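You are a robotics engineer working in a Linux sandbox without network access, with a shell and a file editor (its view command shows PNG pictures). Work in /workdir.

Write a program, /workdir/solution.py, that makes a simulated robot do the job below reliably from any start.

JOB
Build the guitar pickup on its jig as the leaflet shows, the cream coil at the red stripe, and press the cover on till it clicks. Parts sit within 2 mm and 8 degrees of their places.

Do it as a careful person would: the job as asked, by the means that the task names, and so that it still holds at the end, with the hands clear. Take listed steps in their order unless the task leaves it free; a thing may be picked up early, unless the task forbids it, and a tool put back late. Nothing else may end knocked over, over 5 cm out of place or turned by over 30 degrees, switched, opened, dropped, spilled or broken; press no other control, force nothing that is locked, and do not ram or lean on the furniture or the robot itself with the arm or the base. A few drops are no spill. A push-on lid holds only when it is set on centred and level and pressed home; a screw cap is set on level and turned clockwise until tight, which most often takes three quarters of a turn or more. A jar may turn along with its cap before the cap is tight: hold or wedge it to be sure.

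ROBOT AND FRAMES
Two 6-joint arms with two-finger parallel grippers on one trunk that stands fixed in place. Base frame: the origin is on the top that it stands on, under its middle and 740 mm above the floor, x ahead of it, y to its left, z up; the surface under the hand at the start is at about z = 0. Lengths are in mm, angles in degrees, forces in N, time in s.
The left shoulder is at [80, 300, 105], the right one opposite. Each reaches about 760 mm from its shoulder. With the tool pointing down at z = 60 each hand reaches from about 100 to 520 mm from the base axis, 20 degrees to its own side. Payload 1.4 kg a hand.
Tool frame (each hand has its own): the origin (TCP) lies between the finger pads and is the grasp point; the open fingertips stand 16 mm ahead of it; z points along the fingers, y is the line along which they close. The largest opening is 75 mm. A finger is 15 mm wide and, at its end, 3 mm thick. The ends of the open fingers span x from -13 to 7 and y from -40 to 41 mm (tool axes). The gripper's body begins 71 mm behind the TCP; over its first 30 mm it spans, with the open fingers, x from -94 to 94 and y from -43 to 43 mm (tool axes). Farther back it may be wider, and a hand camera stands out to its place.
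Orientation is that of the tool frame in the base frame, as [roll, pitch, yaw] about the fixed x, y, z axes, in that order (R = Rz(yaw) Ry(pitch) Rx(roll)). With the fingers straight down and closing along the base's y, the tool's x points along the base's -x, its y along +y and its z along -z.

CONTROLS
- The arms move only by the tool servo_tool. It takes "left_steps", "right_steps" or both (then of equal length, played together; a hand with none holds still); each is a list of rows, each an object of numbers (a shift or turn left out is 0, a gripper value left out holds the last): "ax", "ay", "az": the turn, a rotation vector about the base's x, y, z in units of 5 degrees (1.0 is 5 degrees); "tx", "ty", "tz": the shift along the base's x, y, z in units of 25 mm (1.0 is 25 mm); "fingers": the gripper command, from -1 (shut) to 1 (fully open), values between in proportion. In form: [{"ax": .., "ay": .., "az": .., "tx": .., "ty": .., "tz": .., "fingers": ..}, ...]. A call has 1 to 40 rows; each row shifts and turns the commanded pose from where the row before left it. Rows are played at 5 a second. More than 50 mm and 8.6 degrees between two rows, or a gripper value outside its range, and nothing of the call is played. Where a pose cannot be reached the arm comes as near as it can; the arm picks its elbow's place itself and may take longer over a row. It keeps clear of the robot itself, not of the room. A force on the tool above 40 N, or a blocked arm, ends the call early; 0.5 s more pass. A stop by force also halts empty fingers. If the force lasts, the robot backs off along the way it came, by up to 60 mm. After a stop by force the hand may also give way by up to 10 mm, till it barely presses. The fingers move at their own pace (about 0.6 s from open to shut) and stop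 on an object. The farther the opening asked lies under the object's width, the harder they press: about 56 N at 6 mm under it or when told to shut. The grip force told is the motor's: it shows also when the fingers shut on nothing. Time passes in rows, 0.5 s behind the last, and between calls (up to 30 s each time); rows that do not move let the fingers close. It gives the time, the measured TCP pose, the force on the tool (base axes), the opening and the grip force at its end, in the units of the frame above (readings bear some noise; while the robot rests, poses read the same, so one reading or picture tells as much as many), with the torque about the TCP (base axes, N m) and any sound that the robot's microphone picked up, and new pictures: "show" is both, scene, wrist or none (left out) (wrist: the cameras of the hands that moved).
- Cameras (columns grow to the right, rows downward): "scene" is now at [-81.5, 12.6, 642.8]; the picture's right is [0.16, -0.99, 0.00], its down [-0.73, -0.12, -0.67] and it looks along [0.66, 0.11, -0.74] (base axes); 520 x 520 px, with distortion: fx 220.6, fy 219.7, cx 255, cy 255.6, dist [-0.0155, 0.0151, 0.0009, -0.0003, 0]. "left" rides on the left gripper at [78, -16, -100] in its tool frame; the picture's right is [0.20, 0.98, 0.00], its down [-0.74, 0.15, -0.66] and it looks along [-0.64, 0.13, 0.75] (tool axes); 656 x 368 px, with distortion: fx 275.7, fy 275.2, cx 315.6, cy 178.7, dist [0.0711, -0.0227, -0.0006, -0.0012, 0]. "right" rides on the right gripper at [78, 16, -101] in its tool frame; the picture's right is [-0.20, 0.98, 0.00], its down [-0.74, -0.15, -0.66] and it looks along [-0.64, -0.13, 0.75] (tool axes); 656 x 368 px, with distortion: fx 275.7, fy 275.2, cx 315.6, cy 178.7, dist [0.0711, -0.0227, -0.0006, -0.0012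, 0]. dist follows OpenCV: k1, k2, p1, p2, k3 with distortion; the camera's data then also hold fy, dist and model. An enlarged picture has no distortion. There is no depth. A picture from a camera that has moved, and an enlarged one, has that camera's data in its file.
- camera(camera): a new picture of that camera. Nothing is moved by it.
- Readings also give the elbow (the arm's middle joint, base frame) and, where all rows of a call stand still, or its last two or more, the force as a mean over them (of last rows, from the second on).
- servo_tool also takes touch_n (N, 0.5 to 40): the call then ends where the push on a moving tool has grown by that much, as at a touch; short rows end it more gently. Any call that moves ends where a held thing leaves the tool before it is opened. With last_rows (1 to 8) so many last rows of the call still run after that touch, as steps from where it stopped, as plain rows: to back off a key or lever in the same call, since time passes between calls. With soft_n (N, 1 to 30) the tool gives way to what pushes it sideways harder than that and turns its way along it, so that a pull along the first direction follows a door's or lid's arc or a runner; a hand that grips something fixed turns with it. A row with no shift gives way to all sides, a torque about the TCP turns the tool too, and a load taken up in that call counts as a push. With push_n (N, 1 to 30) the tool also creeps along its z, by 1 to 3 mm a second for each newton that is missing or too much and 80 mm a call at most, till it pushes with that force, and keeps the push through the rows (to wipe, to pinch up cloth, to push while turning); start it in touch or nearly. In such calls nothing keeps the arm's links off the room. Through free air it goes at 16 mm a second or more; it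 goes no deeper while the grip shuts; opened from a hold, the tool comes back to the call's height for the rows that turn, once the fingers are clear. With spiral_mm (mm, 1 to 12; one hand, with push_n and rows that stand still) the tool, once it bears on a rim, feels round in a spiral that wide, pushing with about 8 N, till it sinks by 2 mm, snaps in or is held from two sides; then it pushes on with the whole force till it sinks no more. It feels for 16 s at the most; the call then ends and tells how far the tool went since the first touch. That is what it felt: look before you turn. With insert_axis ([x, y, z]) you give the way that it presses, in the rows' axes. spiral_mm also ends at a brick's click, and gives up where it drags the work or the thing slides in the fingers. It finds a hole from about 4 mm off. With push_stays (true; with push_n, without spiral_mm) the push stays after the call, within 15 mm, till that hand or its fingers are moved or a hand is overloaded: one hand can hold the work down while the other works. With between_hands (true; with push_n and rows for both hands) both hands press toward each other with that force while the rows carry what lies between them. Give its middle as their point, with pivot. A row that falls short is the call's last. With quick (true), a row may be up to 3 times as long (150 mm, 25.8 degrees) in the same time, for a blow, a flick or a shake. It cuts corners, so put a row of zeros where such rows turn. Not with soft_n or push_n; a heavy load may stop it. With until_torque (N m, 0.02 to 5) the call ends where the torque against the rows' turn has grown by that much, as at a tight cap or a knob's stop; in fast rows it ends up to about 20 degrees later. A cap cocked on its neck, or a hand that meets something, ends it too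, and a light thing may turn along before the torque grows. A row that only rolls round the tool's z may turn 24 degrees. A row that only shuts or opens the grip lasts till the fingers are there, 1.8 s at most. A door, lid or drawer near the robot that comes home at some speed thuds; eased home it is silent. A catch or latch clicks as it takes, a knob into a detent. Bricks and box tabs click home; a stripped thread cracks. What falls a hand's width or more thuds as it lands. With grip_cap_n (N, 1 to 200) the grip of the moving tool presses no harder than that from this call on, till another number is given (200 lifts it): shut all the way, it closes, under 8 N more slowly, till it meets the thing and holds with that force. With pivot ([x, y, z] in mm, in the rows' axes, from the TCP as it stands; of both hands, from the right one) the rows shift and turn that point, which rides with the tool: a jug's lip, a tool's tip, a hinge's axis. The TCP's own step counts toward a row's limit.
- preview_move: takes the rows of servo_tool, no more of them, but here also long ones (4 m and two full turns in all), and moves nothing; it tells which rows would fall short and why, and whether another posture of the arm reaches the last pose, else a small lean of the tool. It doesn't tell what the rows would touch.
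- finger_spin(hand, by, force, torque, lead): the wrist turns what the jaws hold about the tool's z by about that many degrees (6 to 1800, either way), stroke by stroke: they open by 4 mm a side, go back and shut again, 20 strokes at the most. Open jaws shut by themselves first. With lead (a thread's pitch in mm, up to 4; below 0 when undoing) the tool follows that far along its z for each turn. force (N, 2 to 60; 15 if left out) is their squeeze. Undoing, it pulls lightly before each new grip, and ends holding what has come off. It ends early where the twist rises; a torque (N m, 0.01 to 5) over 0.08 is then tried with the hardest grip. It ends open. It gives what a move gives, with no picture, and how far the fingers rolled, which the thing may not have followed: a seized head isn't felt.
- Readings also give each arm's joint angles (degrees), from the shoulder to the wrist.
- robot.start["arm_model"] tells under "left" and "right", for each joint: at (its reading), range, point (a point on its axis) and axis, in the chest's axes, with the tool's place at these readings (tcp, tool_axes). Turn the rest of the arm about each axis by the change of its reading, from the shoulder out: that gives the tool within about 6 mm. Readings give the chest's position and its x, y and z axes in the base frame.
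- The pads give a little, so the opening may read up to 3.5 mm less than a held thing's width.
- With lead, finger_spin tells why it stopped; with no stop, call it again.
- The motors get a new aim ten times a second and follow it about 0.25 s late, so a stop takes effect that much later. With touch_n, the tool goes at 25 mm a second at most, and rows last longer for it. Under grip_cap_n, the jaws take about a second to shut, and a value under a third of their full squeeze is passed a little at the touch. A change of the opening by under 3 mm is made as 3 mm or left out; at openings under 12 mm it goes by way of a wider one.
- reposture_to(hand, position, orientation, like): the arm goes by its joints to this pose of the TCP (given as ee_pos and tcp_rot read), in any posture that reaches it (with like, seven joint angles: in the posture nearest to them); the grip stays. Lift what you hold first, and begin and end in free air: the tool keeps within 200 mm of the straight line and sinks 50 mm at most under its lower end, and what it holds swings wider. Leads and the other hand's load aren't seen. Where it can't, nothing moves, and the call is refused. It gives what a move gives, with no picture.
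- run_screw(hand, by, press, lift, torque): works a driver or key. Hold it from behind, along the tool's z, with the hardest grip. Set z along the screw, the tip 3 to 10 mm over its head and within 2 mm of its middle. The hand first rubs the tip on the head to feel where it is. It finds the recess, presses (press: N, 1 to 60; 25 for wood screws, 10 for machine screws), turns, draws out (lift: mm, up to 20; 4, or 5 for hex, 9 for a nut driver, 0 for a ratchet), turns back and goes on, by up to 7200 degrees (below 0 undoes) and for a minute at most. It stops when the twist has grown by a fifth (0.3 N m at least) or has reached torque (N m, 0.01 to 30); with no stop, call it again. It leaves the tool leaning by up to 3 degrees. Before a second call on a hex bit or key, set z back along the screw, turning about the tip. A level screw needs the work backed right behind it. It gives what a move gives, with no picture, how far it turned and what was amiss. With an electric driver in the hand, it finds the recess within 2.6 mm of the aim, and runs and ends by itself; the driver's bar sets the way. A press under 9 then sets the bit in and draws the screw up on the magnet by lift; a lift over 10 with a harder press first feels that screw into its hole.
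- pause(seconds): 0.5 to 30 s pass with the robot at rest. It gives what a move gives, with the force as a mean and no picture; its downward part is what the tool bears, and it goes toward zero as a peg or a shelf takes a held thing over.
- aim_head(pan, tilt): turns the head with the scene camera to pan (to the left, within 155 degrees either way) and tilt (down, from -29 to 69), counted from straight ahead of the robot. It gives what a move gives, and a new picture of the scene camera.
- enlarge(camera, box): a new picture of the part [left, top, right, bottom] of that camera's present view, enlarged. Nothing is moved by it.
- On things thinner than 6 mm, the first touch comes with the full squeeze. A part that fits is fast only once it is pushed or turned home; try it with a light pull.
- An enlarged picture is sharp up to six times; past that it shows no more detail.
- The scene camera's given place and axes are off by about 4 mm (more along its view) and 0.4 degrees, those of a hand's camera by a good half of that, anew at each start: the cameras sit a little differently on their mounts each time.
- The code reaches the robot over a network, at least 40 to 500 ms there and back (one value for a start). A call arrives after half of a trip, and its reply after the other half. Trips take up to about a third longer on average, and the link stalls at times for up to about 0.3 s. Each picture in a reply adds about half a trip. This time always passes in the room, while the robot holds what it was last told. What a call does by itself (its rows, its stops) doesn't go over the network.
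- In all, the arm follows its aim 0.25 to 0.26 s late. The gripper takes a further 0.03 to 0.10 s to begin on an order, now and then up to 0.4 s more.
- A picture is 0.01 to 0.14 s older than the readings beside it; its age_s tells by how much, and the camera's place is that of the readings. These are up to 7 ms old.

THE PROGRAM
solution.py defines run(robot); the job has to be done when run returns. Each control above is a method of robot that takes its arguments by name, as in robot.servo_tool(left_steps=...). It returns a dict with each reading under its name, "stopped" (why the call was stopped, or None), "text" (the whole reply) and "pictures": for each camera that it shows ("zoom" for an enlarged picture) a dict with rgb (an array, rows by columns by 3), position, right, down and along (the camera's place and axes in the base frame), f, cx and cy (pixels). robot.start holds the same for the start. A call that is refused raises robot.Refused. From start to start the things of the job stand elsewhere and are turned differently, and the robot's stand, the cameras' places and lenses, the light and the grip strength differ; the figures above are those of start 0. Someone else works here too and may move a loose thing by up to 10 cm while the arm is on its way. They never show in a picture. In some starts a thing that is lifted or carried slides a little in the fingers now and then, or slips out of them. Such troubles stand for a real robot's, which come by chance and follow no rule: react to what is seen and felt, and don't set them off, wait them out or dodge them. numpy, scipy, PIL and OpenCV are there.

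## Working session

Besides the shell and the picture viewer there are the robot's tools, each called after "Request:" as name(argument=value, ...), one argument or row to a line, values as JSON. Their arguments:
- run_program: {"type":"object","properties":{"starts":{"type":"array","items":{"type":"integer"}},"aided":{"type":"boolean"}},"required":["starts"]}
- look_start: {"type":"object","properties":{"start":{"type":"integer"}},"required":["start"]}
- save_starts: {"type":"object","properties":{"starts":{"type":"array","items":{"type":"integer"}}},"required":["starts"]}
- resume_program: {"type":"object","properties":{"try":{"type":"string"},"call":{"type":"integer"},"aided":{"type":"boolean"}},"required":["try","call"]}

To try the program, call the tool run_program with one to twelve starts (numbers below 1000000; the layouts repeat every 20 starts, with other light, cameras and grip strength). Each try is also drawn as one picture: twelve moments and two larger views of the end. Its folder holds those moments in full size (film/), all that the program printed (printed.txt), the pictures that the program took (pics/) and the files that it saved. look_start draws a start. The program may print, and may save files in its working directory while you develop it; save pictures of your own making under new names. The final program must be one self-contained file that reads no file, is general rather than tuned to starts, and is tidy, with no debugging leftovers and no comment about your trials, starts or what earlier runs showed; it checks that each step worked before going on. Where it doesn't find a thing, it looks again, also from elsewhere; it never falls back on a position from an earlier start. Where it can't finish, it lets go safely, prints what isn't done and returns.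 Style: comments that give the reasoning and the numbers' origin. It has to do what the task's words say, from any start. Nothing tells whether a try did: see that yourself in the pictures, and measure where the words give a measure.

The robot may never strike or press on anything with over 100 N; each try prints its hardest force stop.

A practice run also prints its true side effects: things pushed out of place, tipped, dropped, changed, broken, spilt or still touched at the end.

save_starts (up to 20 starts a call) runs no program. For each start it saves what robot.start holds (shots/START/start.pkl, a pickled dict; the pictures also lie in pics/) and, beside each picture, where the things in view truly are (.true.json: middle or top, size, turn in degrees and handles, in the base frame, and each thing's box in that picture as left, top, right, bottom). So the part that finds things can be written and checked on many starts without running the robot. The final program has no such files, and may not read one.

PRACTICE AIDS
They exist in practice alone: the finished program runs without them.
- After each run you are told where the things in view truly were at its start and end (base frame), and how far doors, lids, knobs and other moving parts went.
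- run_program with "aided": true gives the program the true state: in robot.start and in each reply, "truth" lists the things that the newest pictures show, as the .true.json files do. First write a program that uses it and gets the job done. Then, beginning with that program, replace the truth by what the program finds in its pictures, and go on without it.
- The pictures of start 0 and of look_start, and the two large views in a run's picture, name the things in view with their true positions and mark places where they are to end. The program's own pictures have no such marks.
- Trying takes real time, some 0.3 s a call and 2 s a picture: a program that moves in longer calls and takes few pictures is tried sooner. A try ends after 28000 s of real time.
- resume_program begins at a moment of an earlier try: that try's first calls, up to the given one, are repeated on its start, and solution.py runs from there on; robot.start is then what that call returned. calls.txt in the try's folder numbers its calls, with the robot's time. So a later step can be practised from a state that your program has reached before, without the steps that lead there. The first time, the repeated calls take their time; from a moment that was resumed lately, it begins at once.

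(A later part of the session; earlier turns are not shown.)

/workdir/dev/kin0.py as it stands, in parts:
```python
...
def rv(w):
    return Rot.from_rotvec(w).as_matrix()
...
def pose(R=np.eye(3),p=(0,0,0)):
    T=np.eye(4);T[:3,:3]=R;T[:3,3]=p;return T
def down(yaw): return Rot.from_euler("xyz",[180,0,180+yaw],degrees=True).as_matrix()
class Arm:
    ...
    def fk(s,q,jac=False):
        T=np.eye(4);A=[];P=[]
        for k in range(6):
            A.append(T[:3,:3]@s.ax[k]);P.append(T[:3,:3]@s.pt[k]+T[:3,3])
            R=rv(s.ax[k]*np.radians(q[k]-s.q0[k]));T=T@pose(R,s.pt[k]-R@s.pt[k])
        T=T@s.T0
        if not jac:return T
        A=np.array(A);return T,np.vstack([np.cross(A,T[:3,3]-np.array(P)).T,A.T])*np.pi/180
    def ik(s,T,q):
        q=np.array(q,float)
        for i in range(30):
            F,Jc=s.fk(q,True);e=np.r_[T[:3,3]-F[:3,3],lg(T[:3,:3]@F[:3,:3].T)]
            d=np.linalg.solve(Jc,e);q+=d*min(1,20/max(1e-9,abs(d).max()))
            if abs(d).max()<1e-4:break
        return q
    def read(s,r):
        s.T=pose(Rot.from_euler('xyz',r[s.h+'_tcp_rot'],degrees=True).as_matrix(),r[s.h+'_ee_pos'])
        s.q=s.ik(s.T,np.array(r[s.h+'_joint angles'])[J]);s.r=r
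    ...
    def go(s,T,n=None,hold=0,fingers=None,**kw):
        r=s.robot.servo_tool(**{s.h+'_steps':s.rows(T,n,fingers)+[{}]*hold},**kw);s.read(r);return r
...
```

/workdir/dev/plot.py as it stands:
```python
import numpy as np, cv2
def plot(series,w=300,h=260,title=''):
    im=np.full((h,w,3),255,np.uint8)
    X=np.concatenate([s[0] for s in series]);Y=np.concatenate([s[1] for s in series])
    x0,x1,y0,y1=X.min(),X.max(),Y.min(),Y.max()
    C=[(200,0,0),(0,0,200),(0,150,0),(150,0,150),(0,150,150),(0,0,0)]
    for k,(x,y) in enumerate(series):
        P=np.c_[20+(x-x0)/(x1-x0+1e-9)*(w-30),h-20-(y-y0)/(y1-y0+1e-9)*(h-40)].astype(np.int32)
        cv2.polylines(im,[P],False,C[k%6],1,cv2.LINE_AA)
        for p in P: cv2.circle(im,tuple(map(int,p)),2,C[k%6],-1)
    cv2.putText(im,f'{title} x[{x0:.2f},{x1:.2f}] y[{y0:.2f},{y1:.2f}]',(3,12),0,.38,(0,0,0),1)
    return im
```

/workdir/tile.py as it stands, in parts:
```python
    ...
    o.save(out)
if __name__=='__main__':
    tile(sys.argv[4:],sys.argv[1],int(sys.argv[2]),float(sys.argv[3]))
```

Request:
run_program(
  starts=[0,21],
  aided=true,
)

```text
start 0: the program ran to its end; ended at 111 s after 68 calls; force stops 0; side effects: none; picture: runs/008_start0/film.png
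truly, at the start (base frame, mm): pickup baseplate middle [350.0, 325.0, 29.0], turned -90.0 degrees; bar magnet middle [350.0, 240.0, 23.0], turned -90.0 degrees; maple spacer middle [300.0, 240.0, 23.0], turned -90.0 degrees; maple spacer middle [255.0, 240.0, 23.0], turned -90.0 degrees; cream coil bobbin middle [230.0, 359.0, 18.0], turned -18.0 degrees; black coil bobbin middle [400.0, 349.0, 6.0], turned -90.0 degrees; gold pole piece middle [397.0, -208.0, 9.0], turned -20.0 degrees; open pickup cover middle [374.0, -106.0, 22.0], turned -91.0 degrees; blue mini plug middle [374.0, -288.0, 5.0], turned 90.0 degrees; blue mini plug middle [374.0, -322.0, 5.0], turned 90.0 degrees; blue mini plug middle [374.0, -252.0, 5.0], turned 90.0 degrees; blue harness lead middle [449.0, -270.0, 2.0]; blue mini plug middle [374.0, -358.0, 5.0], turned 90.0 degrees; blue harness lead middle [449.0, -340.0, 2.0]; coil parts board middle [305.0, 285.0, 14.0], turned -90.0 degrees; blue mini plug middle [374.0, -392.0, 5.0], turned 90.0 degrees
truly, at the end (base frame, mm): pickup baseplate middle [350.0, 325.0, 29.0], turned -90.0 degrees; bar magnet middle [350.0, 240.0, 23.0], turned -90.0 degrees; cream coil bobbin middle [230.0, 359.0, 18.0], turned -18.0 degrees; black coil bobbin middle [400.0, 349.0, 6.0], turned -90.0 degrees; gold pole piece middle [397.0, -208.0, 9.0], turned -20.0 degrees; open pickup cover middle [374.0, -106.0, 22.0], turned -91.0 degrees; pickup jig middle [300.0, 80.0, 16.0], turned -90.0 degrees; blue mini plug middle [374.0, -288.0, 5.0], turned 90.0 degrees; blue mini plug middle [374.0, -322.0, 5.0], turned 90.0 degrees; blue mini plug middle [374.0, -252.0, 5.0], turned 90.0 degrees; blue harness lead middle [449.0, -270.0, 2.0]; blue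 mini plug middle [374.0, -358.0, 5.0], turned 90.0 degrees; blue harness lead middle [449.0, -340.0, 2.0]; blue mini plug middle [374.0, -392.0, 5.0], turned 90.0 degrees; pole piece board middle [305.0, -125.0, 10.0], turned -90.0 degrees; blue harness lead middle [449.0, -410.0, 2.0]

.
.
.
.
.
.
.
.
.
.
.
.
.
.
.
.
.
.
.
.
.
.
.
.
.
.
.
.
.
.
.
.
.
.
.
.
.
.
.
.
.
.
.
.
.
.
.
.
.
.
.
.
.
.
.
.
.
.
.
.
.
.
.
.
.
.
.
.
.
.
.
.
.
.
.
.
.
.
.
.
.
.
.
.
.
.
.
.
.
.
.
.
.
.
.
.
.
.
.
.
.
.
.
.
.
.
.
.
.
.
.
.
.
.
.
.
.
.
.
.
.
.
.
.
.
.
.
.
.
.
.
.
.
.
.
.
.
.
.
.
.
.
.
.
.
.
.
.
.
.
.
.
.
.
.
.
.
.
.
.
.
.
.
.
.
.
.
.
.
.
.
.
.
.
.
.
.
.
.
.
.
.
.
.
.
.
.
.
.
.
.
.
.
.
.
.
.
.
.
.
.
.
.
.
.
.
.
.
.
.
.
.
.
.
.
.
.
.
.
.
.
.
.
.
.
.
.
.
.
.
.
.
.
.
.
.
.
.
.
.
.
.
.
.
.
.
.
.
.
.
.
.
.
.
.
.
.
.
.
.
.
.
.
.
.
.
.
.
.
.
.
.
.
.
.
.
.
.
.
.
.
.
.
.
.
.
.
.
.
.
.
.
.
.
.
.
.
.
.
.
.
.
.
.
.
.
.
.
.
.
.
.
.
.
.
.
.
.
.
.
.
.
.
.
.
.
.
.
.
.
.
.
.
.
.
.
.
.
.
.
.
.
.
.
.
.
.
.
.
.
.
.
.
.
.
.
.
.
.
.
.
.
.
.
.
.
.
.
.
.
.
.
.
.
.
.
.
.
.
.
.
.
.
.
.
.
.
.
.
.
.
.
.
.
.
.
.
.
.
.
.
.
.
.
.
.
.
.
.
.
.
.
.
.
.
.
.
.
.
.
.
.
.
.
.
.
.
.
.
.
.
.
.
.
.
.
.
.
.
.
.
.
.
.
.
.
.
.
.
.
.
.
.
.
.
.
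.
.
.
.
.
.
.
.
.
.
.
.
.
.
.
.
.
.
.
.
.
.
.
.
.
.
.
.
.
.
.
.
.
.
.
.
.
.
.
.
.
.
.
.
.
.
.
.
.
.
.
.
.
.
.
.
.
.
.
.
.
.
.
.
.
.
.
.
.
.
.
.
.
.
.
.
.
.
.
.
.
.
.
.
.
.
.
.
.
.
.
.
.
.
.
.
.
.
.
.
.
.
.
.
.
.
.
.
.
.
.
.
.
.
.
.
.
.
.
.
.
.
.
.
.
.
.
.
.
.
.
.
.
.
.
.
.
.
.
.
.
.
.
.
.
.
.
.
.
.
.
.
.
.
.
.
.
.
.
.
.
.
.
.
.
.
.
.
.
.
.
.
.
.
.
.
.
.
.
.
.
.
.
.
.
.
.
.
.
.
.
.
.
.
.
.
.
.
.
.
.
.
.
.
.
.
.
.
.
.
.
.
.
.
.
.
.
.
.
.
.
.
.
.
.
.
.
.
.
.
.
.
.
.
.
.
.
.
.
.
.
.
.
.
.
.
.
.
.
.
.
.
.
.
.
.
.
.
.
.
.
.
.
.
.
.
.
.
.
.
.
.
.
.
.
.
.
.
.
.
.
.
.
.
.
.
.
.
.
.
.
.
.
.
.
.
.
.
.
.
.
.
.
.
.
.
.
.
.
.
.
.
.
.
.
.
.
.
.
.
.
.
.
.
.
.
.
.
.
.
.
.
.
.
.
.
.
.
.
.
.
.
.
.
.
.
.
.
.
.
.
.
.
.
.
.
.
.
.
.
.
.
.
.
.
.
.
.
.
.
.
.
.
.
.
.
.
.
.
.
.
.
.
.
.
.
.
.
.
.
.
.
.
.
.
.
.
.
.
.
.
.
.
.
.
.
.
.
.
.
.
.
.
.
.
.
.
.
.
.
.
.
.
.
.
.
.
.
.
.
.
.
.
.
.
.
.
.
.
.
.
.
.
.
.
.
.
.
.
.
.
.
.
.
.
.
.
.
.
.
.
.
.
.
.
.
.
.
.
.
.
.
.
.
.
.
.
.
.
.
.
.
.
.
.
.
.
.
.
.
.
.
.
.
.
.
.
.
.
.
.
.
.
.
.
.
.
.
.
.
.
.
.
.
.
.
.
.
.
.
.
.
.
.
.
.
.
.
.
.
.
.
.
.
.
.
.
.
.
.
.
.
.
.
.
.
.
.
.
.
.
.
.
.
.
.
.
.
.
.
.
.
.
.
.
.
.
.
.
.
.
.
.
.
.
.
.
.
.
.
.
.
.
.
.
.
.
.
.
.
.
.
.
.
.
.
.
.
.
.
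.
.
.
.
.
.
.
.
.
.
.
.
.
.
.
.
.
.
.
.
.
.
.
.
.
.
.
.
.
.
.
.
.
.
.
.
.
.
.
.
.
.
.
.
.
.
.
.
.
.
.
.
.
.
.
.
.
.
.
.
.
.
.
.
.
.
.
.
.
.
.
.
.
.
.
.
.
.
.
.
.
.
.
.
.
.
.
.
.
.
.
.
.
.
.
.
.
.
.
.
.
.
.
.
.
.
.
.
.
.
.
.
.
.
.
.
.
.
.
.
.
.
.
.
.
.
.
.
.
.
.
.
.
.
.
.
.
.
.
.
.
.
.
.
.
.
.
.
.
.
.
.
.
.
.
.
.
.
.
.
.
.
.
.
.
.
.
.
.
.
.
.
.
.
.
.
.
.
.
.
.
.
.
.
.
.
.
.
.
.
.
.
.

start 21: the program ran to its end; ended at 127 s after 68 calls; force stops 0; side effects: none; picture: runs/008_start21/film.png
truly, at the start (base frame, mm): pickup baseplate middle [350.0, 225.0, 29.0], turned -90.0 degrees; bar magnet middle [350.0, 140.0, 23.0], turned -90.0 degrees; maple spacer middle [300.0, 140.0, 23.0], turned -90.0 degrees; maple spacer middle [255.0, 140.0, 23.0], turned -90.0 degrees; cream coil bobbin middle [222.0, 152.0, 18.0], turned 107.0 degrees; black coil bobbin middle [404.0, 96.0, 14.0], turned -169.0 degrees; silver pole piece middle [360.0, -323.0, 9.0], turned -135.0 degrees; silver pole piece middle [401.0, -144.0, 9.0], turned -148.0 degrees; gold pole piece middle [388.0, -294.0, 21.0], turned 80.0 degrees; open pickup cover middle [400.0, -217.0, 20.0], turned 40.0 degrees; red mini plug middle [374.0, 312.0, 5.0], turned 90.0 degrees; red mini plug middle [374.0, 348.0, 5.0], turned 90.0 degrees; red harness lead middle [449.0, 330.0, 2.0]; blue mini plug middle [374.0, -352.0, 5.0], turned 90.0 degrees; red mini plug middle [374.0, 382.0, 5.0], turned 90.0 degrees; blue harness lead middle [449.0, -370.0, 2.0]
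truly, at the end (base frame, mm): pickup baseplate middle [350.0, 225.0, 29.0], turned -90.0 degrees; bar magnet middle [350.0, 140.0, 23.0], turned -90.0 degrees; maple spacer middle [300.0, 140.0, 23.0], turned -90.0 degrees; maple spacer middle [255.0, 140.0, 23.0], turned -90.0 degrees; cream coil bobbin middle [222.0, 152.0, 18.0], turned 107.0 degrees; black coil bobbin middle [404.0, 96.0, 14.0], turned -169.0 degrees; silver pole piece middle [360.0, -323.0, 9.0], turned -135.0 degrees; silver pole piece middle [401.0, -144.0, 9.0], turned -148.0 degrees; gold pole piece middle [388.0, -294.0, 21.0], turned 80.0 degrees; open pickup cover middle [400.0, -217.0, 20.0], turned 40.0 degrees; pickup jig middle [300.0, -20.0, 16.0], turned -90.0 degrees; blue mini plug middle [374.0, -352.0, 5.0], turned 90.0 degrees; blue harness lead middle [449.0, -370.0, 2.0]; blue mini plug middle [374.0, -388.0, 5.0], turned 90.0 degrees; pole piece board middle [305.0, -225.0, 10.0], turned -90.0 degrees; blue mini plug middle [374.0, -422.0, 5.0], turned 90.0 degrees

.
.
.
.
.
.
.
.
.
.
.
.
.
.
.
.
.
.
.
.
.
.
.
.
.
.
.
.
.
.
.
.
.
.
.
.
.
.
.
.
.
.
.
.
.
.
.
.
.
.
.
.
.
.
.
.
.
.
.
.
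.
.
.
.
.
.
.
.
.
.
.
.
.
.
.
.
.
.
.
.
.
.
.
.
.
.
.
.
.
.
.
.
.
.
.
.
.
.
.
.
.
.
.
.
.
.
.
.
.
.
.
.
.
.
.
.
.
.
.
.
.
.
.
.
.
.
.
.
.
.
.
.
.
.
.
.
.
.
.
.
.
.
.
.
.
.
.
.
.
.
.
.
.
.
.
.
.
.
.
.
.
.
.
.
.
.
.
.
.
.
.
.
.
.
.
.
.
.
.
.
.
.
.
.
.
.
.
.
.
.
.
.
.
.
.
.
.
.
.
.
.
.
.
.
.
.
.
.
.
.
.
.
.
.
.
.
.
.
.
.
.
.
.
.
.
.
.
.
.
.
.
.
.
.
.
.
.
.
.
.
.
.
.
.
.
.
.
.
.
.
.
.
.
.
.
.
.
.
.
.
.
.
.
.
.
.
.
.
.
.
.
.
.
.
.
.
.
.
.
.
.
.
.
.
.
.
.
.
.
.
.
.
.
.
.
.
.
.
.
.
.
.
.
.
.
.
.
.
.
.
.
.
.
.
.
.
.
.
.
.
.
.
.
.
.
.
.
.
.
.
.
.
.
.
.
.
.
.
.
.
.
.
.
.
.
.
.
.
.
.
.
.
.
.
.
.
.
.
.
.
.
.
.
.
.
.
.
.
.
.
.
.
.
.
.
.
.
.
.
.
.
.
.
.
.
.
.
.
.
.
.
.
.
.
.
.
.
.
.
.
.
.
.
.
.
.
.
.
.
.
.
.
.
.
.
.
.
.
.
.
.
.
.
.
.
.
.
.
.
.
.
.
.
.
.
.
.
.
.
.
.
.
.
.
.
.
.
.
.
.
.
.
.
.
.
.
.
.
.
.
.
.
.
.
.
.
.
.
.
.
.
.
.
.
.
.
.
.
.
.
.
.
.
.
.
.
.
.
.
.
.
.
.
.
.
.
.
.
.
.
.
.
.
.
.
.
.
.
.
.
.
.
.
.
.
.
.
.
.
.
.
.
.
.
.
.
.
.
.
.
.
.
.
.
.
.
.
.
.
.
.
.
.
.
.
.
.
.
.
.
.
.
.
.
.
.
.
.
.
.
.
.
.
.
.
.
.
.
.
.
.
.
.
.
.
.
.
.
.
.
.
.
.
.
.
.
.
.
.
.
.
.
.
.
.
.
.
.
.
.
.
.
.
.
.
.
.
.
.
.
.
.
.
.
.
.
.
.
.
.
.
.
.
.
.
.
.
.
.
.
.
.
.
.
.
.
.
.
.
.
.
.
.
.
.
.
.
.
.
.
.
.
.
.
.
.
.
.
.
.
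.
.
.
.
.
.
.
.
.
.
.
.
.
.
.
.
.
.
.
.
.
.
.
.
.
.
.
.
.
.
.
.
.
.
.
.
.
.
.
.
.
.
.
.
.
.
.
.
.
.
.
.
.
.
.
.
.
.
.
.
.
.
.
.
.
.
.
.
.
.
.
.
.
.
.
.
.
.
.
.
.
.
.
.
.
.
.
.
.
.
.
.
.
.
.
.
.
.
.
.
.
.
.
.
.
.
.
.
.
.
.
.
.
.
.
.
.
.
.
.
.
.
.
.
.
.
.
.
.
.
.
.
.
.
.
.
.
.
.
.
.
.
.
.
.
.
.
.
.
.
.
.
.
.
.
.
.
.
.
.
.
.
.
.
.
.
.
.
.
.
.
.
.
.
.
.
.
.
.
.
.
.
.
.
.
.
.
.
.
.
.
.
.
.
.
.
.
.
.
.
.
.
.
.
.
.
.
.
.
.
.
.
.
.
.
.
.
.
.
.
.
.
.
.
.
.
.
.
.
.
.
.
.
.
.
.
.
.
.
.
.
.
.
.
.
.
.
.
.
.
.
.
.
.
.
.
.
.
.
.
.
.
.
.
.
.
.
.
.
.
.
.
.
.
.
.
.
.
.
.
.
.
.
.
.
.
.
.
.
.
.
.
.
.
.
.
.
.
.
.
.
.
.
.
.
.
.
.
.
.
.
.
.
.
.
.
.
.
.
.
.
.
.
.
.
.
.
.
.
.
.
.
.
.
.
.
.
.
.
.
.
.
.
.
.
.
.
.
.
.
.
.
.
.
.
.
.
.
.
.
.
.
.
.
.
.
.
.
.
.
.
.
.
.
.
.
.
.
.
.
.
.
.
.
.
.
.
.
.
.
.
.
.
.
.
.
.
.
.
.
.
.
.
.
.
.
.
.
.
.
.
.
.
.
.
.
.
.
.
.
.
.
.
.
.
.
.
.
.
.
.
.
.
.
.
.
.
.
.
.
.
.
.
.
.
.
.
.
.
.
.
.
.
.
.
.
.
.
.
.
.
.
.
.
.
.
.
.
.
.
.
.
.
.
.
.
.
.
.
.
.
.
.
.
.
.
.
.
.
.
.
.
.
.
.
.
.
.
.
.
.
.
.
.
.
.
.
.
.
.
.
.
.
.
.
.
.
.
.
.
.
.
.
.
.
.
.
.
.
.
.
.
.
.
.
.
.
.
.
.
.
.
.
.
.
.
.
.
.
.
.
.
.
.
.
.
.
.
.
.
.
.
.
.
.
.
.
.
.
.
.
.
.
.
.
.
.
.
.
.
.
.
.
.
.
.
.
.
.
```

```bash
cd /workdir; grep -hv '^\.*$' runs/008_start0/printed.txt; python3 - <<'EOF'
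import sys;sys.path.insert(0,'dev')
from plot import *;import pickle
D=[pickle.load(open(f'runs/008_start{s}/out.pkl','rb'))['ramp'] for s in (0,21)]
ims=[plot([(d[:,0],d[:,j+1]) for d in D],400,300,f'j{j}') for j in range(6)]
cv2.imwrite('pics/t.png',np.vstack([np.hstack(ims[:3]),np.hstack(ims[3:])]))
EOF
```

```text
d1
[[ 0.28  0.87  0.36 -0.09  0.14  0.33 -2.04 -0.27 -7.07]
 [ 0.17 -0.07 -0.35 -0.09  0.11  0.28  0.25 -1.99  1.62]
 [ 0.17  1.02  0.24 -0.16  0.18  0.   -0.69 -0.14 -7.48]
 [ 0.25  0.31 -0.38  0.22  0.35  0.16 -0.33 -0.9  -0.39]
 [ 0.23  0.37 -0.07  0.    0.29  0.16 -0.5  -0.65 -2.05]
 [ 0.17  0.23 -0.14  0.05  0.4   0.23  0.06 -0.34 -0.9 ]]
d2
[[ 0.17 -0.36 -0.2   0.18  0.09  0.2  -0.72 -0.71  3.16]
 [ 0.12  0.67 -0.12 -0.03  0.14  0.06 -0.01 -0.68 -3.79]
 [ 0.17 -0.04 -0.3   0.19  0.14  0.13 -0.45 -0.81  1.51]
 [ 0.28  1.02 -0.32  0.15  0.23  0.14 -0.69 -1.19 -5.18]
 [ 0.14  0.81  0.26  0.12  0.19  0.2  -1.33  0.85 -6.02]
 [ 0.24 -0.5   0.27  0.03  0.3   0.08 -1.28  0.35  2.24]]
d3
[[-0.02 -0.47  0.09 -0.03  0.2  -0.02  0.47  0.55  2.67]
 [ 0.16  0.58 -0.37  0.21  0.35  0.29  0.04 -0.51 -2.15]
 [ 0.29 -0.01 -0.11  0.01  0.47  0.26 -0.38 -0.73  0.51]
 [-0.02 -0.41  0.08  0.14 -0.2  -0.08 -0.84  0.45  2.37]
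 [ 0.26 -0.54  0.16 -0.12  0.4   0.5  -0.79 -0.58  2.78]
 [ 0.11 -0.35  0.3   0.07  0.37 -0.05 -0.51  1.32  1.25]]
```

View /workdir/pics/t.png

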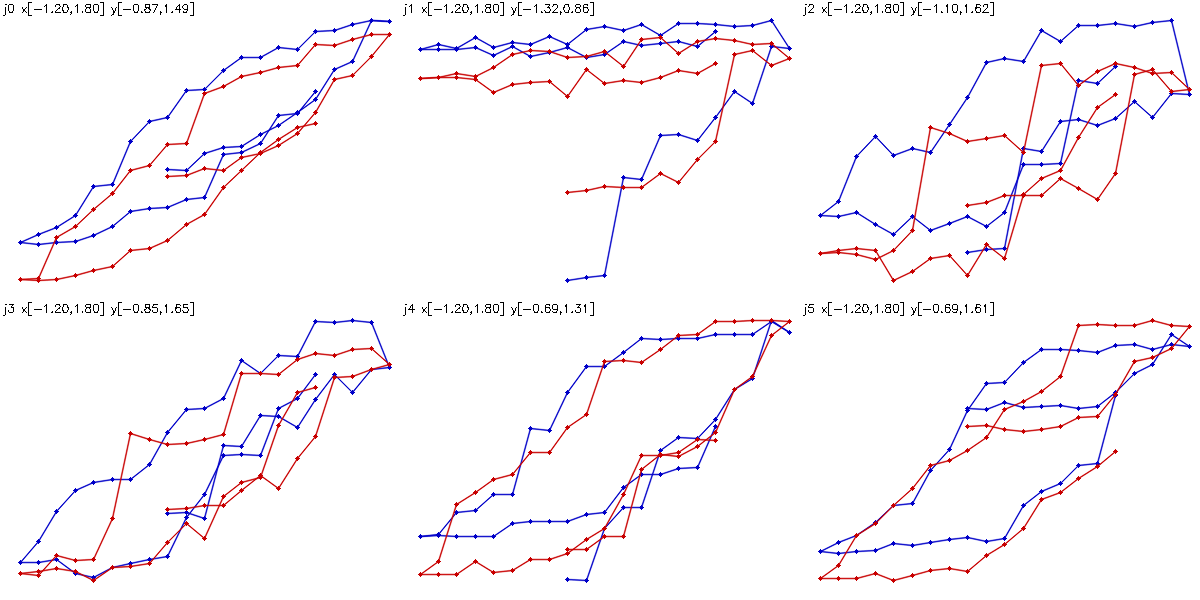

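```bash
cd /workdir
cat > solution.py <<'EOF'
import sys; sys.path.insert(0,'/workdir/dev')
from kin0 import *
def run(robot):
    out={}
    rng=np.random.default_rng(0)
    h='left'
    a=Arm(robot,h)
    a.go(pose(down(-60),[300,0,100])); q0=a.ik(a.cmd,a.q)
    a.go(a.fk(a.q),n=1)
    for name,js in (('A',[0,3,5]),('B',[2,4])):
        D=[]
        for i in range(50):
            qs=a.q.copy();A=np.zeros(6)
            for j in js: A[j]=rng.uniform(.4,1.6)*(1 if rng.random()<.5-.3*(qs[j]-q0[j]) else -1)
            rows=a.rows(a.fk(qs+A),1)+a.rows(a.fk(qs),1)
            r=robot.servo_tool(**{h+'_steps':rows});a.read(r)
            D.append(np.r_[A,a.q-qs])
        out[name]=np.array(D)
    for name,js in (('C',[0,3,5]),('D',[2,4])):
        D=[]
        for i in range(20):
            qs=a.q.copy();A=np.zeros(6);B=np.zeros(6)
            for j in js: A[j]=q0[j]-qs[j]+rng.uniform(-.4,.4);B[j]=2.2
            rows=a.rows(a.fk(qs+A-B),1)+[{}]+a.rows(a.fk(qs+A),3)+[{}]*2
            r=robot.servo_tool(**{h+'_steps':rows});a.read(r)
            D.append(np.r_[qs+A-q0,a.q-qs-A])
        out[name]=np.array(D)
    pickle.dump(out,open('out.pkl','wb'))
EOF
```

```text
(no output)
```

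Request:
run_program(
  starts=[0,21],
  aided=true,
)

```text
start 0: the program ran to its end; ended at 188 s after 142 calls; force stops 0; side effects: none; picture: runs/009_start0/film.png
truly, at the start (base frame, mm): pickup baseplate middle [350.0, 325.0, 29.0], turned -90.0 degrees; bar magnet middle [350.0, 240.0, 23.0], turned -90.0 degrees; maple spacer middle [300.0, 240.0, 23.0], turned -90.0 degrees; maple spacer middle [255.0, 240.0, 23.0], turned -90.0 degrees; cream coil bobbin middle [230.0, 359.0, 18.0], turned -18.0 degrees; black coil bobbin middle [400.0, 349.0, 6.0], turned -90.0 degrees; gold pole piece middle [397.0, -208.0, 9.0], turned -20.0 degrees; open pickup cover middle [374.0, -106.0, 22.0], turned -91.0 degrees; blue mini plug middle [374.0, -288.0, 5.0], turned 90.0 degrees; blue mini plug middle [374.0, -322.0, 5.0], turned 90.0 degrees; blue mini plug middle [374.0, -252.0, 5.0], turned 90.0 degrees; blue harness lead middle [449.0, -270.0, 2.0]; blue mini plug middle [374.0, -358.0, 5.0], turned 90.0 degrees; blue harness lead middle [449.0, -340.0, 2.0]; coil parts board middle [305.0, 285.0, 14.0], turned -90.0 degrees; blue mini plug middle [374.0, -392.0, 5.0], turned 90.0 degrees
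truly, at the end (base frame, mm): pickup baseplate middle [350.0, 325.0, 29.0], turned -90.0 degrees; bar magnet middle [350.0, 240.0, 23.0], turned -90.0 degrees; maple spacer middle [255.0, 240.0, 23.0], turned -90.0 degrees; black coil bobbin middle [400.0, 349.0, 6.0], turned -90.0 degrees; gold pole piece middle [397.0, -208.0, 9.0], turned -20.0 degrees; open pickup cover middle [374.0, -106.0, 22.0], turned -91.0 degrees; pickup jig middle [300.0, 80.0, 16.0], turned -90.0 degrees; blue mini plug middle [374.0, -288.0, 5.0], turned 90.0 degrees; blue mini plug middle [374.0, -322.0, 5.0], turned 90.0 degrees; blue mini plug middle [374.0, -252.0, 5.0], turned 90.0 degrees; blue harness lead middle [449.0, -270.0, 2.0]; blue mini plug middle [374.0, -358.0, 5.0], turned 90.0 degrees; blue harness lead middle [449.0, -340.0, 2.0]; blue mini plug middle [374.0, -392.0, 5.0], turned 90.0 degrees; pole piece board middle [305.0, -125.0, 10.0], turned -90.0 degrees; blue harness lead middle [449.0, -410.0, 2.0]

start 21: the program ran to its end; ended at 223 s after 142 calls; force stops 0; side effects: none; picture: runs/009_start21/film.png
truly, at the start (base frame, mm): pickup baseplate middle [350.0, 225.0, 29.0], turned -90.0 degrees; bar magnet middle [350.0, 140.0, 23.0], turned -90.0 degrees; maple spacer middle [300.0, 140.0, 23.0], turned -90.0 degrees; maple spacer middle [255.0, 140.0, 23.0], turned -90.0 degrees; cream coil bobbin middle [222.0, 152.0, 18.0], turned 107.0 degrees; black coil bobbin middle [404.0, 96.0, 14.0], turned -169.0 degrees; silver pole piece middle [360.0, -323.0, 9.0], turned -135.0 degrees; silver pole piece middle [401.0, -144.0, 9.0], turned -148.0 degrees; gold pole piece middle [388.0, -294.0, 21.0], turned 80.0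 degrees; open pickup cover middle [400.0, -217.0, 20.0], turned 40.0 degrees; red mini plug middle [374.0, 312.0, 5.0], turned 90.0 degrees; red mini plug middle [374.0, 348.0, 5.0], turned 90.0 degrees; red harness lead middle [449.0, 330.0, 2.0]; blue mini plug middle [374.0, -352.0, 5.0], turned 90.0 degrees; red mini plug middle [374.0, 382.0, 5.0], turned 90.0 degrees; blue harness lead middle [449.0, -370.0, 2.0]
truly, at the end (base frame, mm): pickup baseplate middle [350.0, 225.0, 29.0], turned -90.0 degrees; bar magnet middle [350.0, 140.0, 23.0], turned -90.0 degrees; maple spacer middle [300.0, 140.0, 23.0], turned -90.0 degrees; maple spacer middle [255.0, 140.0, 23.0], turned -90.0 degrees; cream coil bobbin middle [222.0, 152.0, 18.0], turned 107.0 degrees; black coil bobbin middle [404.0, 96.0, 14.0], turned -169.0 degrees; silver pole piece middle [360.0, -323.0, 9.0], turned -135.0 degrees; silver pole piece middle [401.0, -144.0, 9.0], turned -148.0 degrees; gold pole piece middle [388.0, -294.0, 21.0], turned 80.0 degrees; open pickup cover middle [400.0, -217.0, 20.0], turned 40.0 degrees; pickup jig middle [300.0, -20.0, 16.0], turned -90.0 degrees; blue mini plug middle [374.0, -352.0, 5.0], turned 90.0 degrees; blue harness lead middle [449.0, -370.0, 2.0]; blue mini plug middle [374.0, -388.0, 5.0], turned 90.0 degrees; pole piece board middle [305.0, -225.0, 10.0], turned -90.0 degrees; blue mini plug middle [374.0, -422.0, 5.0], turned 90.0 degrees
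```

```bash
cd /workdir; sed -i 's/        cv2.polylines(im,\[P\]/        if line: cv2.polylines(im,[P]/; s/title=.."*):/title="",line=True):/' dev/plot.py; python3 - <<'EOF'
import sys;sys.path.insert(0,'dev')
from plot import *;import pickle
np.set_printoptions(precision=3,suppress=True)
D=[pickle.load(open(f'runs/009_start{s}/out.pkl','rb')) for s in (0,21)]
L=(('A',0),('B',2),('A',3),('B',4),('A',5))
ims=[plot([(d[k][:,j],d[k][:,j+6]) for d in D],340,300,f'j{j}',False) for k,j in L]
ims2=[plot([(d[k][:,j],d[k][:,j+6]) for d in D],340,300,f'j{j}',False) for k,j in (('C',0),('D',2),('C',3),('D',4),('C',5))]
cv2.imwrite('pics/t.png',np.vstack([np.hstack(ims),np.hstack(ims2)]))
for d in D:
    for k in 'ABCD': print(k,d[k][:,6:].mean(0),d[k][:,6:].std(0))
EOF
```

```text
A [ 0.01  -0.001 -0.009  0.012  0.    -0.002] [0.123 0.064 0.108 0.197 0.034 0.17 ]
B [ 0.006  0.001 -0.011  0.01   0.024  0.002] [0.035 0.068 0.232 0.08  0.119 0.037]
C [-0.145 -0.003 -0.008 -0.394  0.004 -0.345] [0.097 0.081 0.165 0.163 0.045 0.124]
D [ 0.036 -0.002 -0.401  0.068 -0.576  0.006] [0.044 0.078 0.255 0.094 0.107 0.039]
A [-0.026 -0.     0.011 -0.01  -0.    -0.022] [0.118 0.069 0.126 0.241 0.033 0.193]
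B [-0.003  0.001 -0.004  0.004  0.012 -0.001] [0.039 0.06  0.172 0.08  0.139 0.034]
C [-0.426 -0.002  0.016 -0.558  0.004 -0.456] [0.068 0.055 0.1   0.247 0.039 0.098]
D [-0.026  0.005 -1.243  0.097 -0.539 -0.006] [0.06  0.069 0.377 0.157 0.107 0.053]
```

View /workdir/pics/t.png

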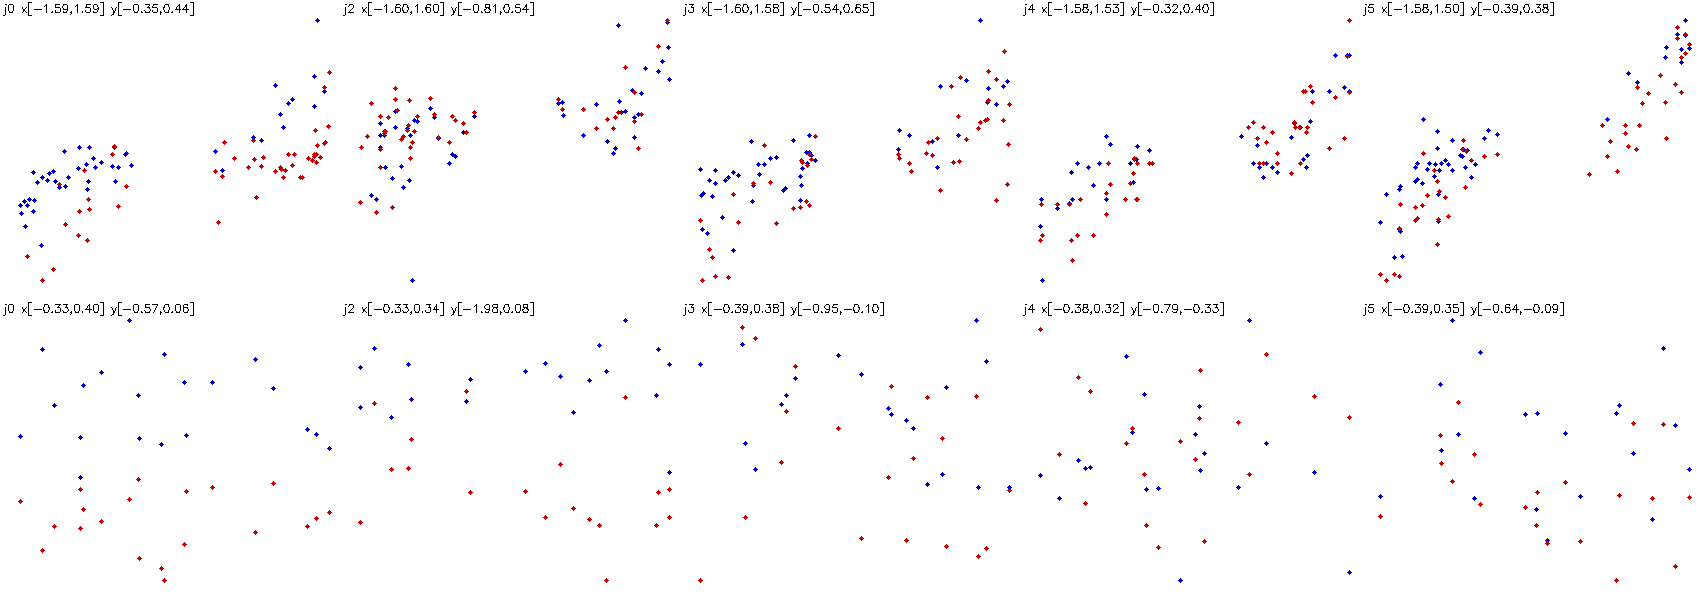

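```bash
cd /workdir
cat >> dev/kin0.py <<'EOF'
def cam_of(p):
    return pose(np.array([p['right'],p['down'],p['along']]).T,p['position'])
def moveq(a,q1,fingers=None):
    q0=a.ik(a.cmd,a.q);n=int(max(2,abs(q1-q0).sum()/6,np.linalg.norm(a.fk(q1)[:3,3]-a.cmd[:3,3])/25))
    rows=[]
    for k in range(1,n+1): rows+=a.rows(a.fk(q0+(q1-q0)*k/n),1,fingers)
    for i in range(0,len(rows),40):
        r=a.robot.servo_tool(**{a.h+'_steps':rows[i:i+40]});a.read(r)
        assert not r['stopped'],r['stopped']
def solve(a,T):
    b=np.degrees(np.arctan2(T[1,3]-a.pt[0][1],T[0,3]-60))*a.ax[0][2]
    for q5 in (0,-90,90):
        try:q=a.ik(T,[b,20,90,60,90,q5])
        except Exception: continue
        if np.all(q>a.lim[:,0]+2) and np.all(q<a.lim[:,1]-2) and abs(a.fk(q)-T).max()<.01: return q
def look(a,X,yaw,lean,d,out,name,v=95,half=100,fingers=None):
    rb=a.robot;p=rb.start['pictures'][a.h]
    TC=np.linalg.inv(pose(Rot.from_euler('xyz',rb.start[a.h+'_tcp_rot'],degrees=True).as_matrix(),rb.start[a.h+'_ee_pos']))@cam_of(p)
    ray=np.array([0,(v-p['cy'])/p['f'],1]);ray=TC[:3,:3]@ray/np.linalg.norm(ray)*d+TC[:3,3]
    R=down(yaw)@rv(np.radians([0,-lean,0]));T=pose(R,np.array(X)-R@ray)
    q=solve(a,T)
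    if q is None or T[2,3]<62: out.append(dict(name=name,fail=T[:3,3]));return
    if np.linalg.norm(T[:3,3]-a.T[:3,3])>0:
        qa=a.ik(a.cmd,a.q);qa[1]-=5;qb=q.copy();qb[1]-=5
        moveq(a,qa,fingers);moveq(a,qb)
    moveq(a,q)
    r=rb.enlarge(camera=a.h,box=[int(p['cx']-half),int(v-half*.56),int(p['cx']+half),int(v+half*.56)])
    out.append(dict(name=name,h=a.h,q=a.q.copy(),T=a.T.copy(),pic=r['pictures']['zoom']))
EOF
cat > solution.py <<'EOF'
import sys; sys.path.insert(0,'/workdir/dev')
from kin0 import *
def run(robot):
    out=[]
    T={t['name']:t for t in robot.start['truth']}
    L=Arm(robot,'left');R=Arm(robot,'right')
    bp=np.array(T['pickup baseplate']['centre']);jig=bp+[-50,-245,-8]
    three=bp[1]>150
    for name,X,a,half in (('plate',bp,L,105),('cream',T['cream coil bobbin']['centre'],L,80),('black',T['black coil bobbin']['centre'],L,80),('jig',jig,L,135)):
        if three and name in('plate','jig'):continue
        for yaw,lean in ((0,0),(0,45),(-90,0),(-90,45),(70,40),(-140,40),(-45,50)):
            look(a,X,yaw,lean,165 if name!='jig' else 185,out,f'{name}_{yaw}_{lean}',half=half)
    if not three:
        for y in (-130,-60,10,80):
          for v in (60,150):
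            r=None
            if v==60: moveq(L,solve(L,pose(down(-15)@rv(np.radians([0,-55,0])),[440,y,130])))
            r=robot.enlarge(camera='left',box=[200,v-60,440,v+75]);out.append(dict(name=f'leaf_{y}_{v}',pic=r['pictures']['zoom']))
    moveq(L,solve(L,pose(down(0),[300,300,125])))
    for name,X,half in (('cover',T['open pickup cover']['centre'],90),('gold',T['gold pole piece']['centre'],55),('silver',T['silver pole piece']['centre'],55),('rack',jig+[-35,-205,0],150)):
        for yaw,lean in ((0,0),(0,45),(90,0),(90,45),(-70,40)):
            if name in('gold','silver','rack') and yaw==-70: continue
            look(R,X,yaw,lean,165 if name!='rack' else 200,out,f'{name}_{yaw}_{lean}',half=half)
    pickle.dump(out,open('out.pkl','wb'))
EOF
```

```text
(no output)
```

Request:
run_program(
  starts=[3,6],
  aided=true,
)

```text
start 3: the program ran to its end; ended at 140 s after 61 calls; force stops 0; side effects: none; picture: runs/010_start3/film.png
truly, at the start (base frame, mm): pickup baseplate middle [350.0, 175.0, 29.0], turned -90.0 degrees; bar magnet middle [350.0, 90.0, 23.0], turned -90.0 degrees; maple spacer middle [300.0, 90.0, 23.0], turned -90.0 degrees; maple spacer middle [255.0, 90.0, 23.0], turned -90.0 degrees; cream coil bobbin middle [388.0, 22.0, 6.0], turned 17.0 degrees; black coil bobbin middle [196.0, 125.0, 9.0], turned 87.0 degrees; silver pole piece middle [381.0, -259.0, 21.0], turned 45.0 degrees; silver pole piece middle [357.0, -183.0, 21.0], turned -71.0 degrees; gold pole piece middle [394.0, -236.0, 9.0], turned -152.0 degrees; gold pole piece middle [347.0, -265.0, 21.0], turned -52.0 degrees; open pickup cover middle [363.0, -340.0, 22.0], turned 25.0 degrees; red mini plug middle [374.0, 298.0, 5.0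], turned 90.0 degrees; red mini plug middle [374.0, 262.0, 5.0], turned 90.0 degrees; red mini plug middle [374.0, 332.0, 5.0], turned 90.0 degrees; red harness lead middle [449.0, 280.0, 2.0]; red mini plug middle [374.0, 368.0, 5.0], turned 90.0 degrees
truly, at the end (base frame, mm): pickup baseplate middle [350.0, 175.0, 29.0], turned -90.0 degrees; bar magnet middle [350.0, 90.0, 23.0], turned -90.0 degrees; maple spacer middle [300.0, 90.0, 23.0], turned -90.0 degrees; maple spacer middle [255.0, 90.0, 23.0], turned -90.0 degrees; cream coil bobbin middle [388.0, 22.0, 6.0], turned 17.0 degrees; black coil bobbin middle [196.0, 125.0, 9.0], turned 87.0 degrees; silver pole piece middle [381.0, -259.0, 21.0], turned 45.0 degrees; silver pole piece middle [357.0, -183.0, 21.0], turned -71.0 degrees; silver pole piece middle [230.0, -282.0, 21.0], turned 167.0 degrees; silver pole piece middle [229.0, -256.0, 21.0], turned 85.0 degrees; silver pole piece middle [297.0, -189.0, 21.0], turned 104.0 degrees; silver pole piece middle [336.0, -167.0, 9.0], turned -80.0 degrees; gold pole piece middle [210.0, -338.0, 9.0], turned 47.0 degrees; gold pole piece middle [394.0, -236.0, 9.0], turned -152.0 degrees; gold pole piece middle [214.0, -315.0, 9.0], turned 154.0 degrees; gold pole piece middle [347.0, -265.0, 21.0], turned -52.0 degrees

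start 6: the program ran to its end; ended at 229 s after 104 calls; force stops 0; side effects: none; picture: runs/010_start6/film.png
truly, at the start (base frame, mm): pickup baseplate middle [350.0, 125.0, 29.0], turned -90.0 degrees; bar magnet middle [350.0, 40.0, 23.0], turned -90.0 degrees; maple spacer middle [300.0, 40.0, 23.0], turned -90.0 degrees; maple spacer middle [255.0, 40.0, 23.0], turned -90.0 degrees; cream coil bobbin middle [204.0, 115.0, 6.0], turned -72.0 degrees; black coil bobbin middle [297.0, 125.0, 18.0], turned -90.0 degrees; silver pole piece middle [397.0, -365.0, 9.0], turned 5.0 degrees; silver pole piece middle [394.0, -233.0, 9.0], turned -163.0 degrees; silver pole piece middle [378.0, -264.0, 21.0], turned -61.0 degrees; silver pole piece middle [364.0, -220.0, 2.0], turned 0.0 degrees; gold pole piece middle [322.0, -424.0, 9.0], turned 62.0 degrees; gold pole piece middle [345.0, -381.0, 21.0], turned -141.0 degrees; open pickup cover middle [334.0, -314.0, 22.0], turned 76.0 degrees; red mini plug middle [374.0, 282.0, 5.0], turned 90.0 degrees; red mini plug middle [374.0, 318.0, 5.0], turned 90.0 degrees; red mini plug middle [374.0, 248.0, 5.0], turned 90.0 degrees
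truly, at the end (base frame, mm): pickup baseplate middle [350.0, 125.0, 29.0], turned -90.0 degrees; bar magnet middle [350.0, 40.0, 23.0], turned -90.0 degrees; maple spacer middle [300.0, 40.0, 23.0], turned -90.0 degrees; maple spacer middle [255.0, 40.0, 23.0], turned -90.0 degrees; cream coil bobbin middle [204.0, 115.0, 6.0], turned -72.0 degrees; black coil bobbin middle [268.0, 130.0, 18.0], turned -89.0 degrees; silver pole piece middle [221.0, -260.0, 21.0], turned -113.0 degrees; silver pole piece middle [397.0, -365.0, 9.0], turned 5.0 degrees; silver pole piece middle [364.0, -220.0, 2.0], turned 0.0 degrees; silver pole piece middle [309.0, -400.0, 21.0], turned 13.0 degrees; gold pole piece middle [270.0, -223.0, 9.0], turned -147.0 degrees; gold pole piece middle [322.0, -424.0, 9.0], turned 62.0 degrees; gold pole piece middle [225.0, -391.0, 21.0], turned -163.0 degrees; gold pole piece middle [227.0, -313.0, 21.0], turned 71.0 degrees; gold pole piece middle [323.0, -220.0, 2.0], turned -1.0 degrees; gold pole piece middle [345.0, -381.0, 21.0], turned -141.0 degrees
```

```bash
cd /workdir; cat > dev/show.py <<'EOF'
import pickle,sys,numpy as np,cv2
def tiles(ims,names,out,cols=3,scale=1,gamma=1):
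    ims=[cv2.resize(i,None,fx=scale,fy=scale,interpolation=cv2.INTER_AREA if scale<1 else cv2.INTER_CUBIC) for i in ims]
    h=max(i.shape[0] for i in ims);w=max(i.shape[1] for i in ims)
    o=np.zeros((h*((len(ims)+cols-1)//cols),w*cols,3),np.uint8)
    for k,i in enumerate(ims):
        i=(255*(i/255.)**gamma).astype(np.uint8).copy()
        if names: cv2.putText(i,str(names[k]),(3,12),0,.42,(255,255,0),1)
        o[k//cols*h:k//cols*h+i.shape[0],k%cols*w:k%cols*w+i.shape[1]]=i
    cv2.imwrite(out,o[...,::-1])
if __name__=='__main__':
    D=[d for d in pickle.load(open(sys.argv[1],'rb')) if 'pic' in d and any(d['name'].startswith(k) for k in sys.argv[2].split(','))]
    tiles([d['pic']['rgb'] for d in D],[d['name'] for d in D],sys.argv[3],int(sys.argv[4]),float(sys.argv[5]),float(sys.argv[6]) if len(sys.argv)>6 else 1)
EOF
python3 -c "
import pickle
for s in (3,6): print([d['name'] for d in pickle.load(open(f'runs/010_start{s}/out.pkl','rb')) if 'pic' not in d])"
python3 dev/show.py runs/010_start6/out.pkl plate pics/t.png 3 1 0.7
```

```text
['cream_0_0', 'cream_0_45', 'cream_-90_0', 'cream_-90_45', 'cream_70_40', 'cream_-140_40', 'cream_-45_50', 'black_0_0', 'black_0_45', 'black_-90_0', 'black_-90_45', 'black_70_40', 'black_-140_40', 'black_-45_50', 'cover_90_45', 'rack_90_45']
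['plate_70_40', 'plate_-140_40', 'cream_0_0', 'cream_0_45', 'cream_-90_0', 'cream_-90_45', 'cream_70_40', 'cream_-140_40', 'cream_-45_50', 'black_70_40', 'black_-140_40', 'black_-45_50', 'jig_0_0', 'jig_-90_0', 'jig_70_40', 'jig_-140_40', 'cover_90_45', 'gold_90_45', 'silver_0_0', 'silver_0_45', 'silver_90_0', 'silver_90_45', 'rack_90_45']
```

View /workdir/pics/t.png

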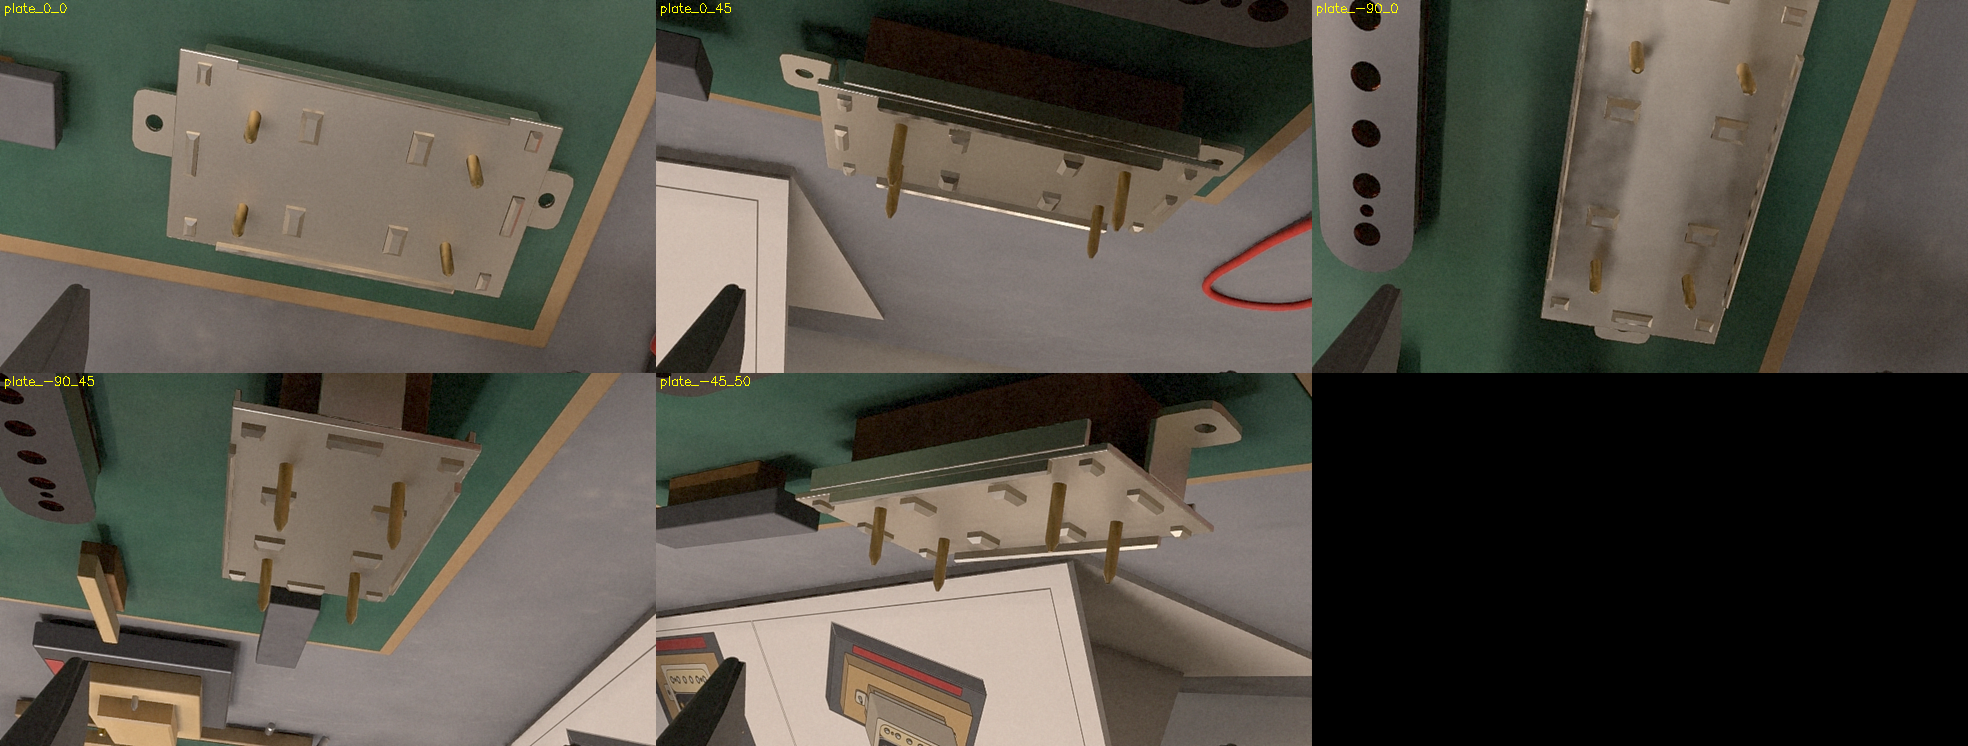

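```bash
cd /workdir; python3 dev/show.py runs/010_start6/out.pkl cover,jig,black_0 pics/t.png 3 1 0.7; python3 dev/show.py runs/010_start6/out.pkl leaf pics/t2.png 3 .8
```

```text
(no output)
```

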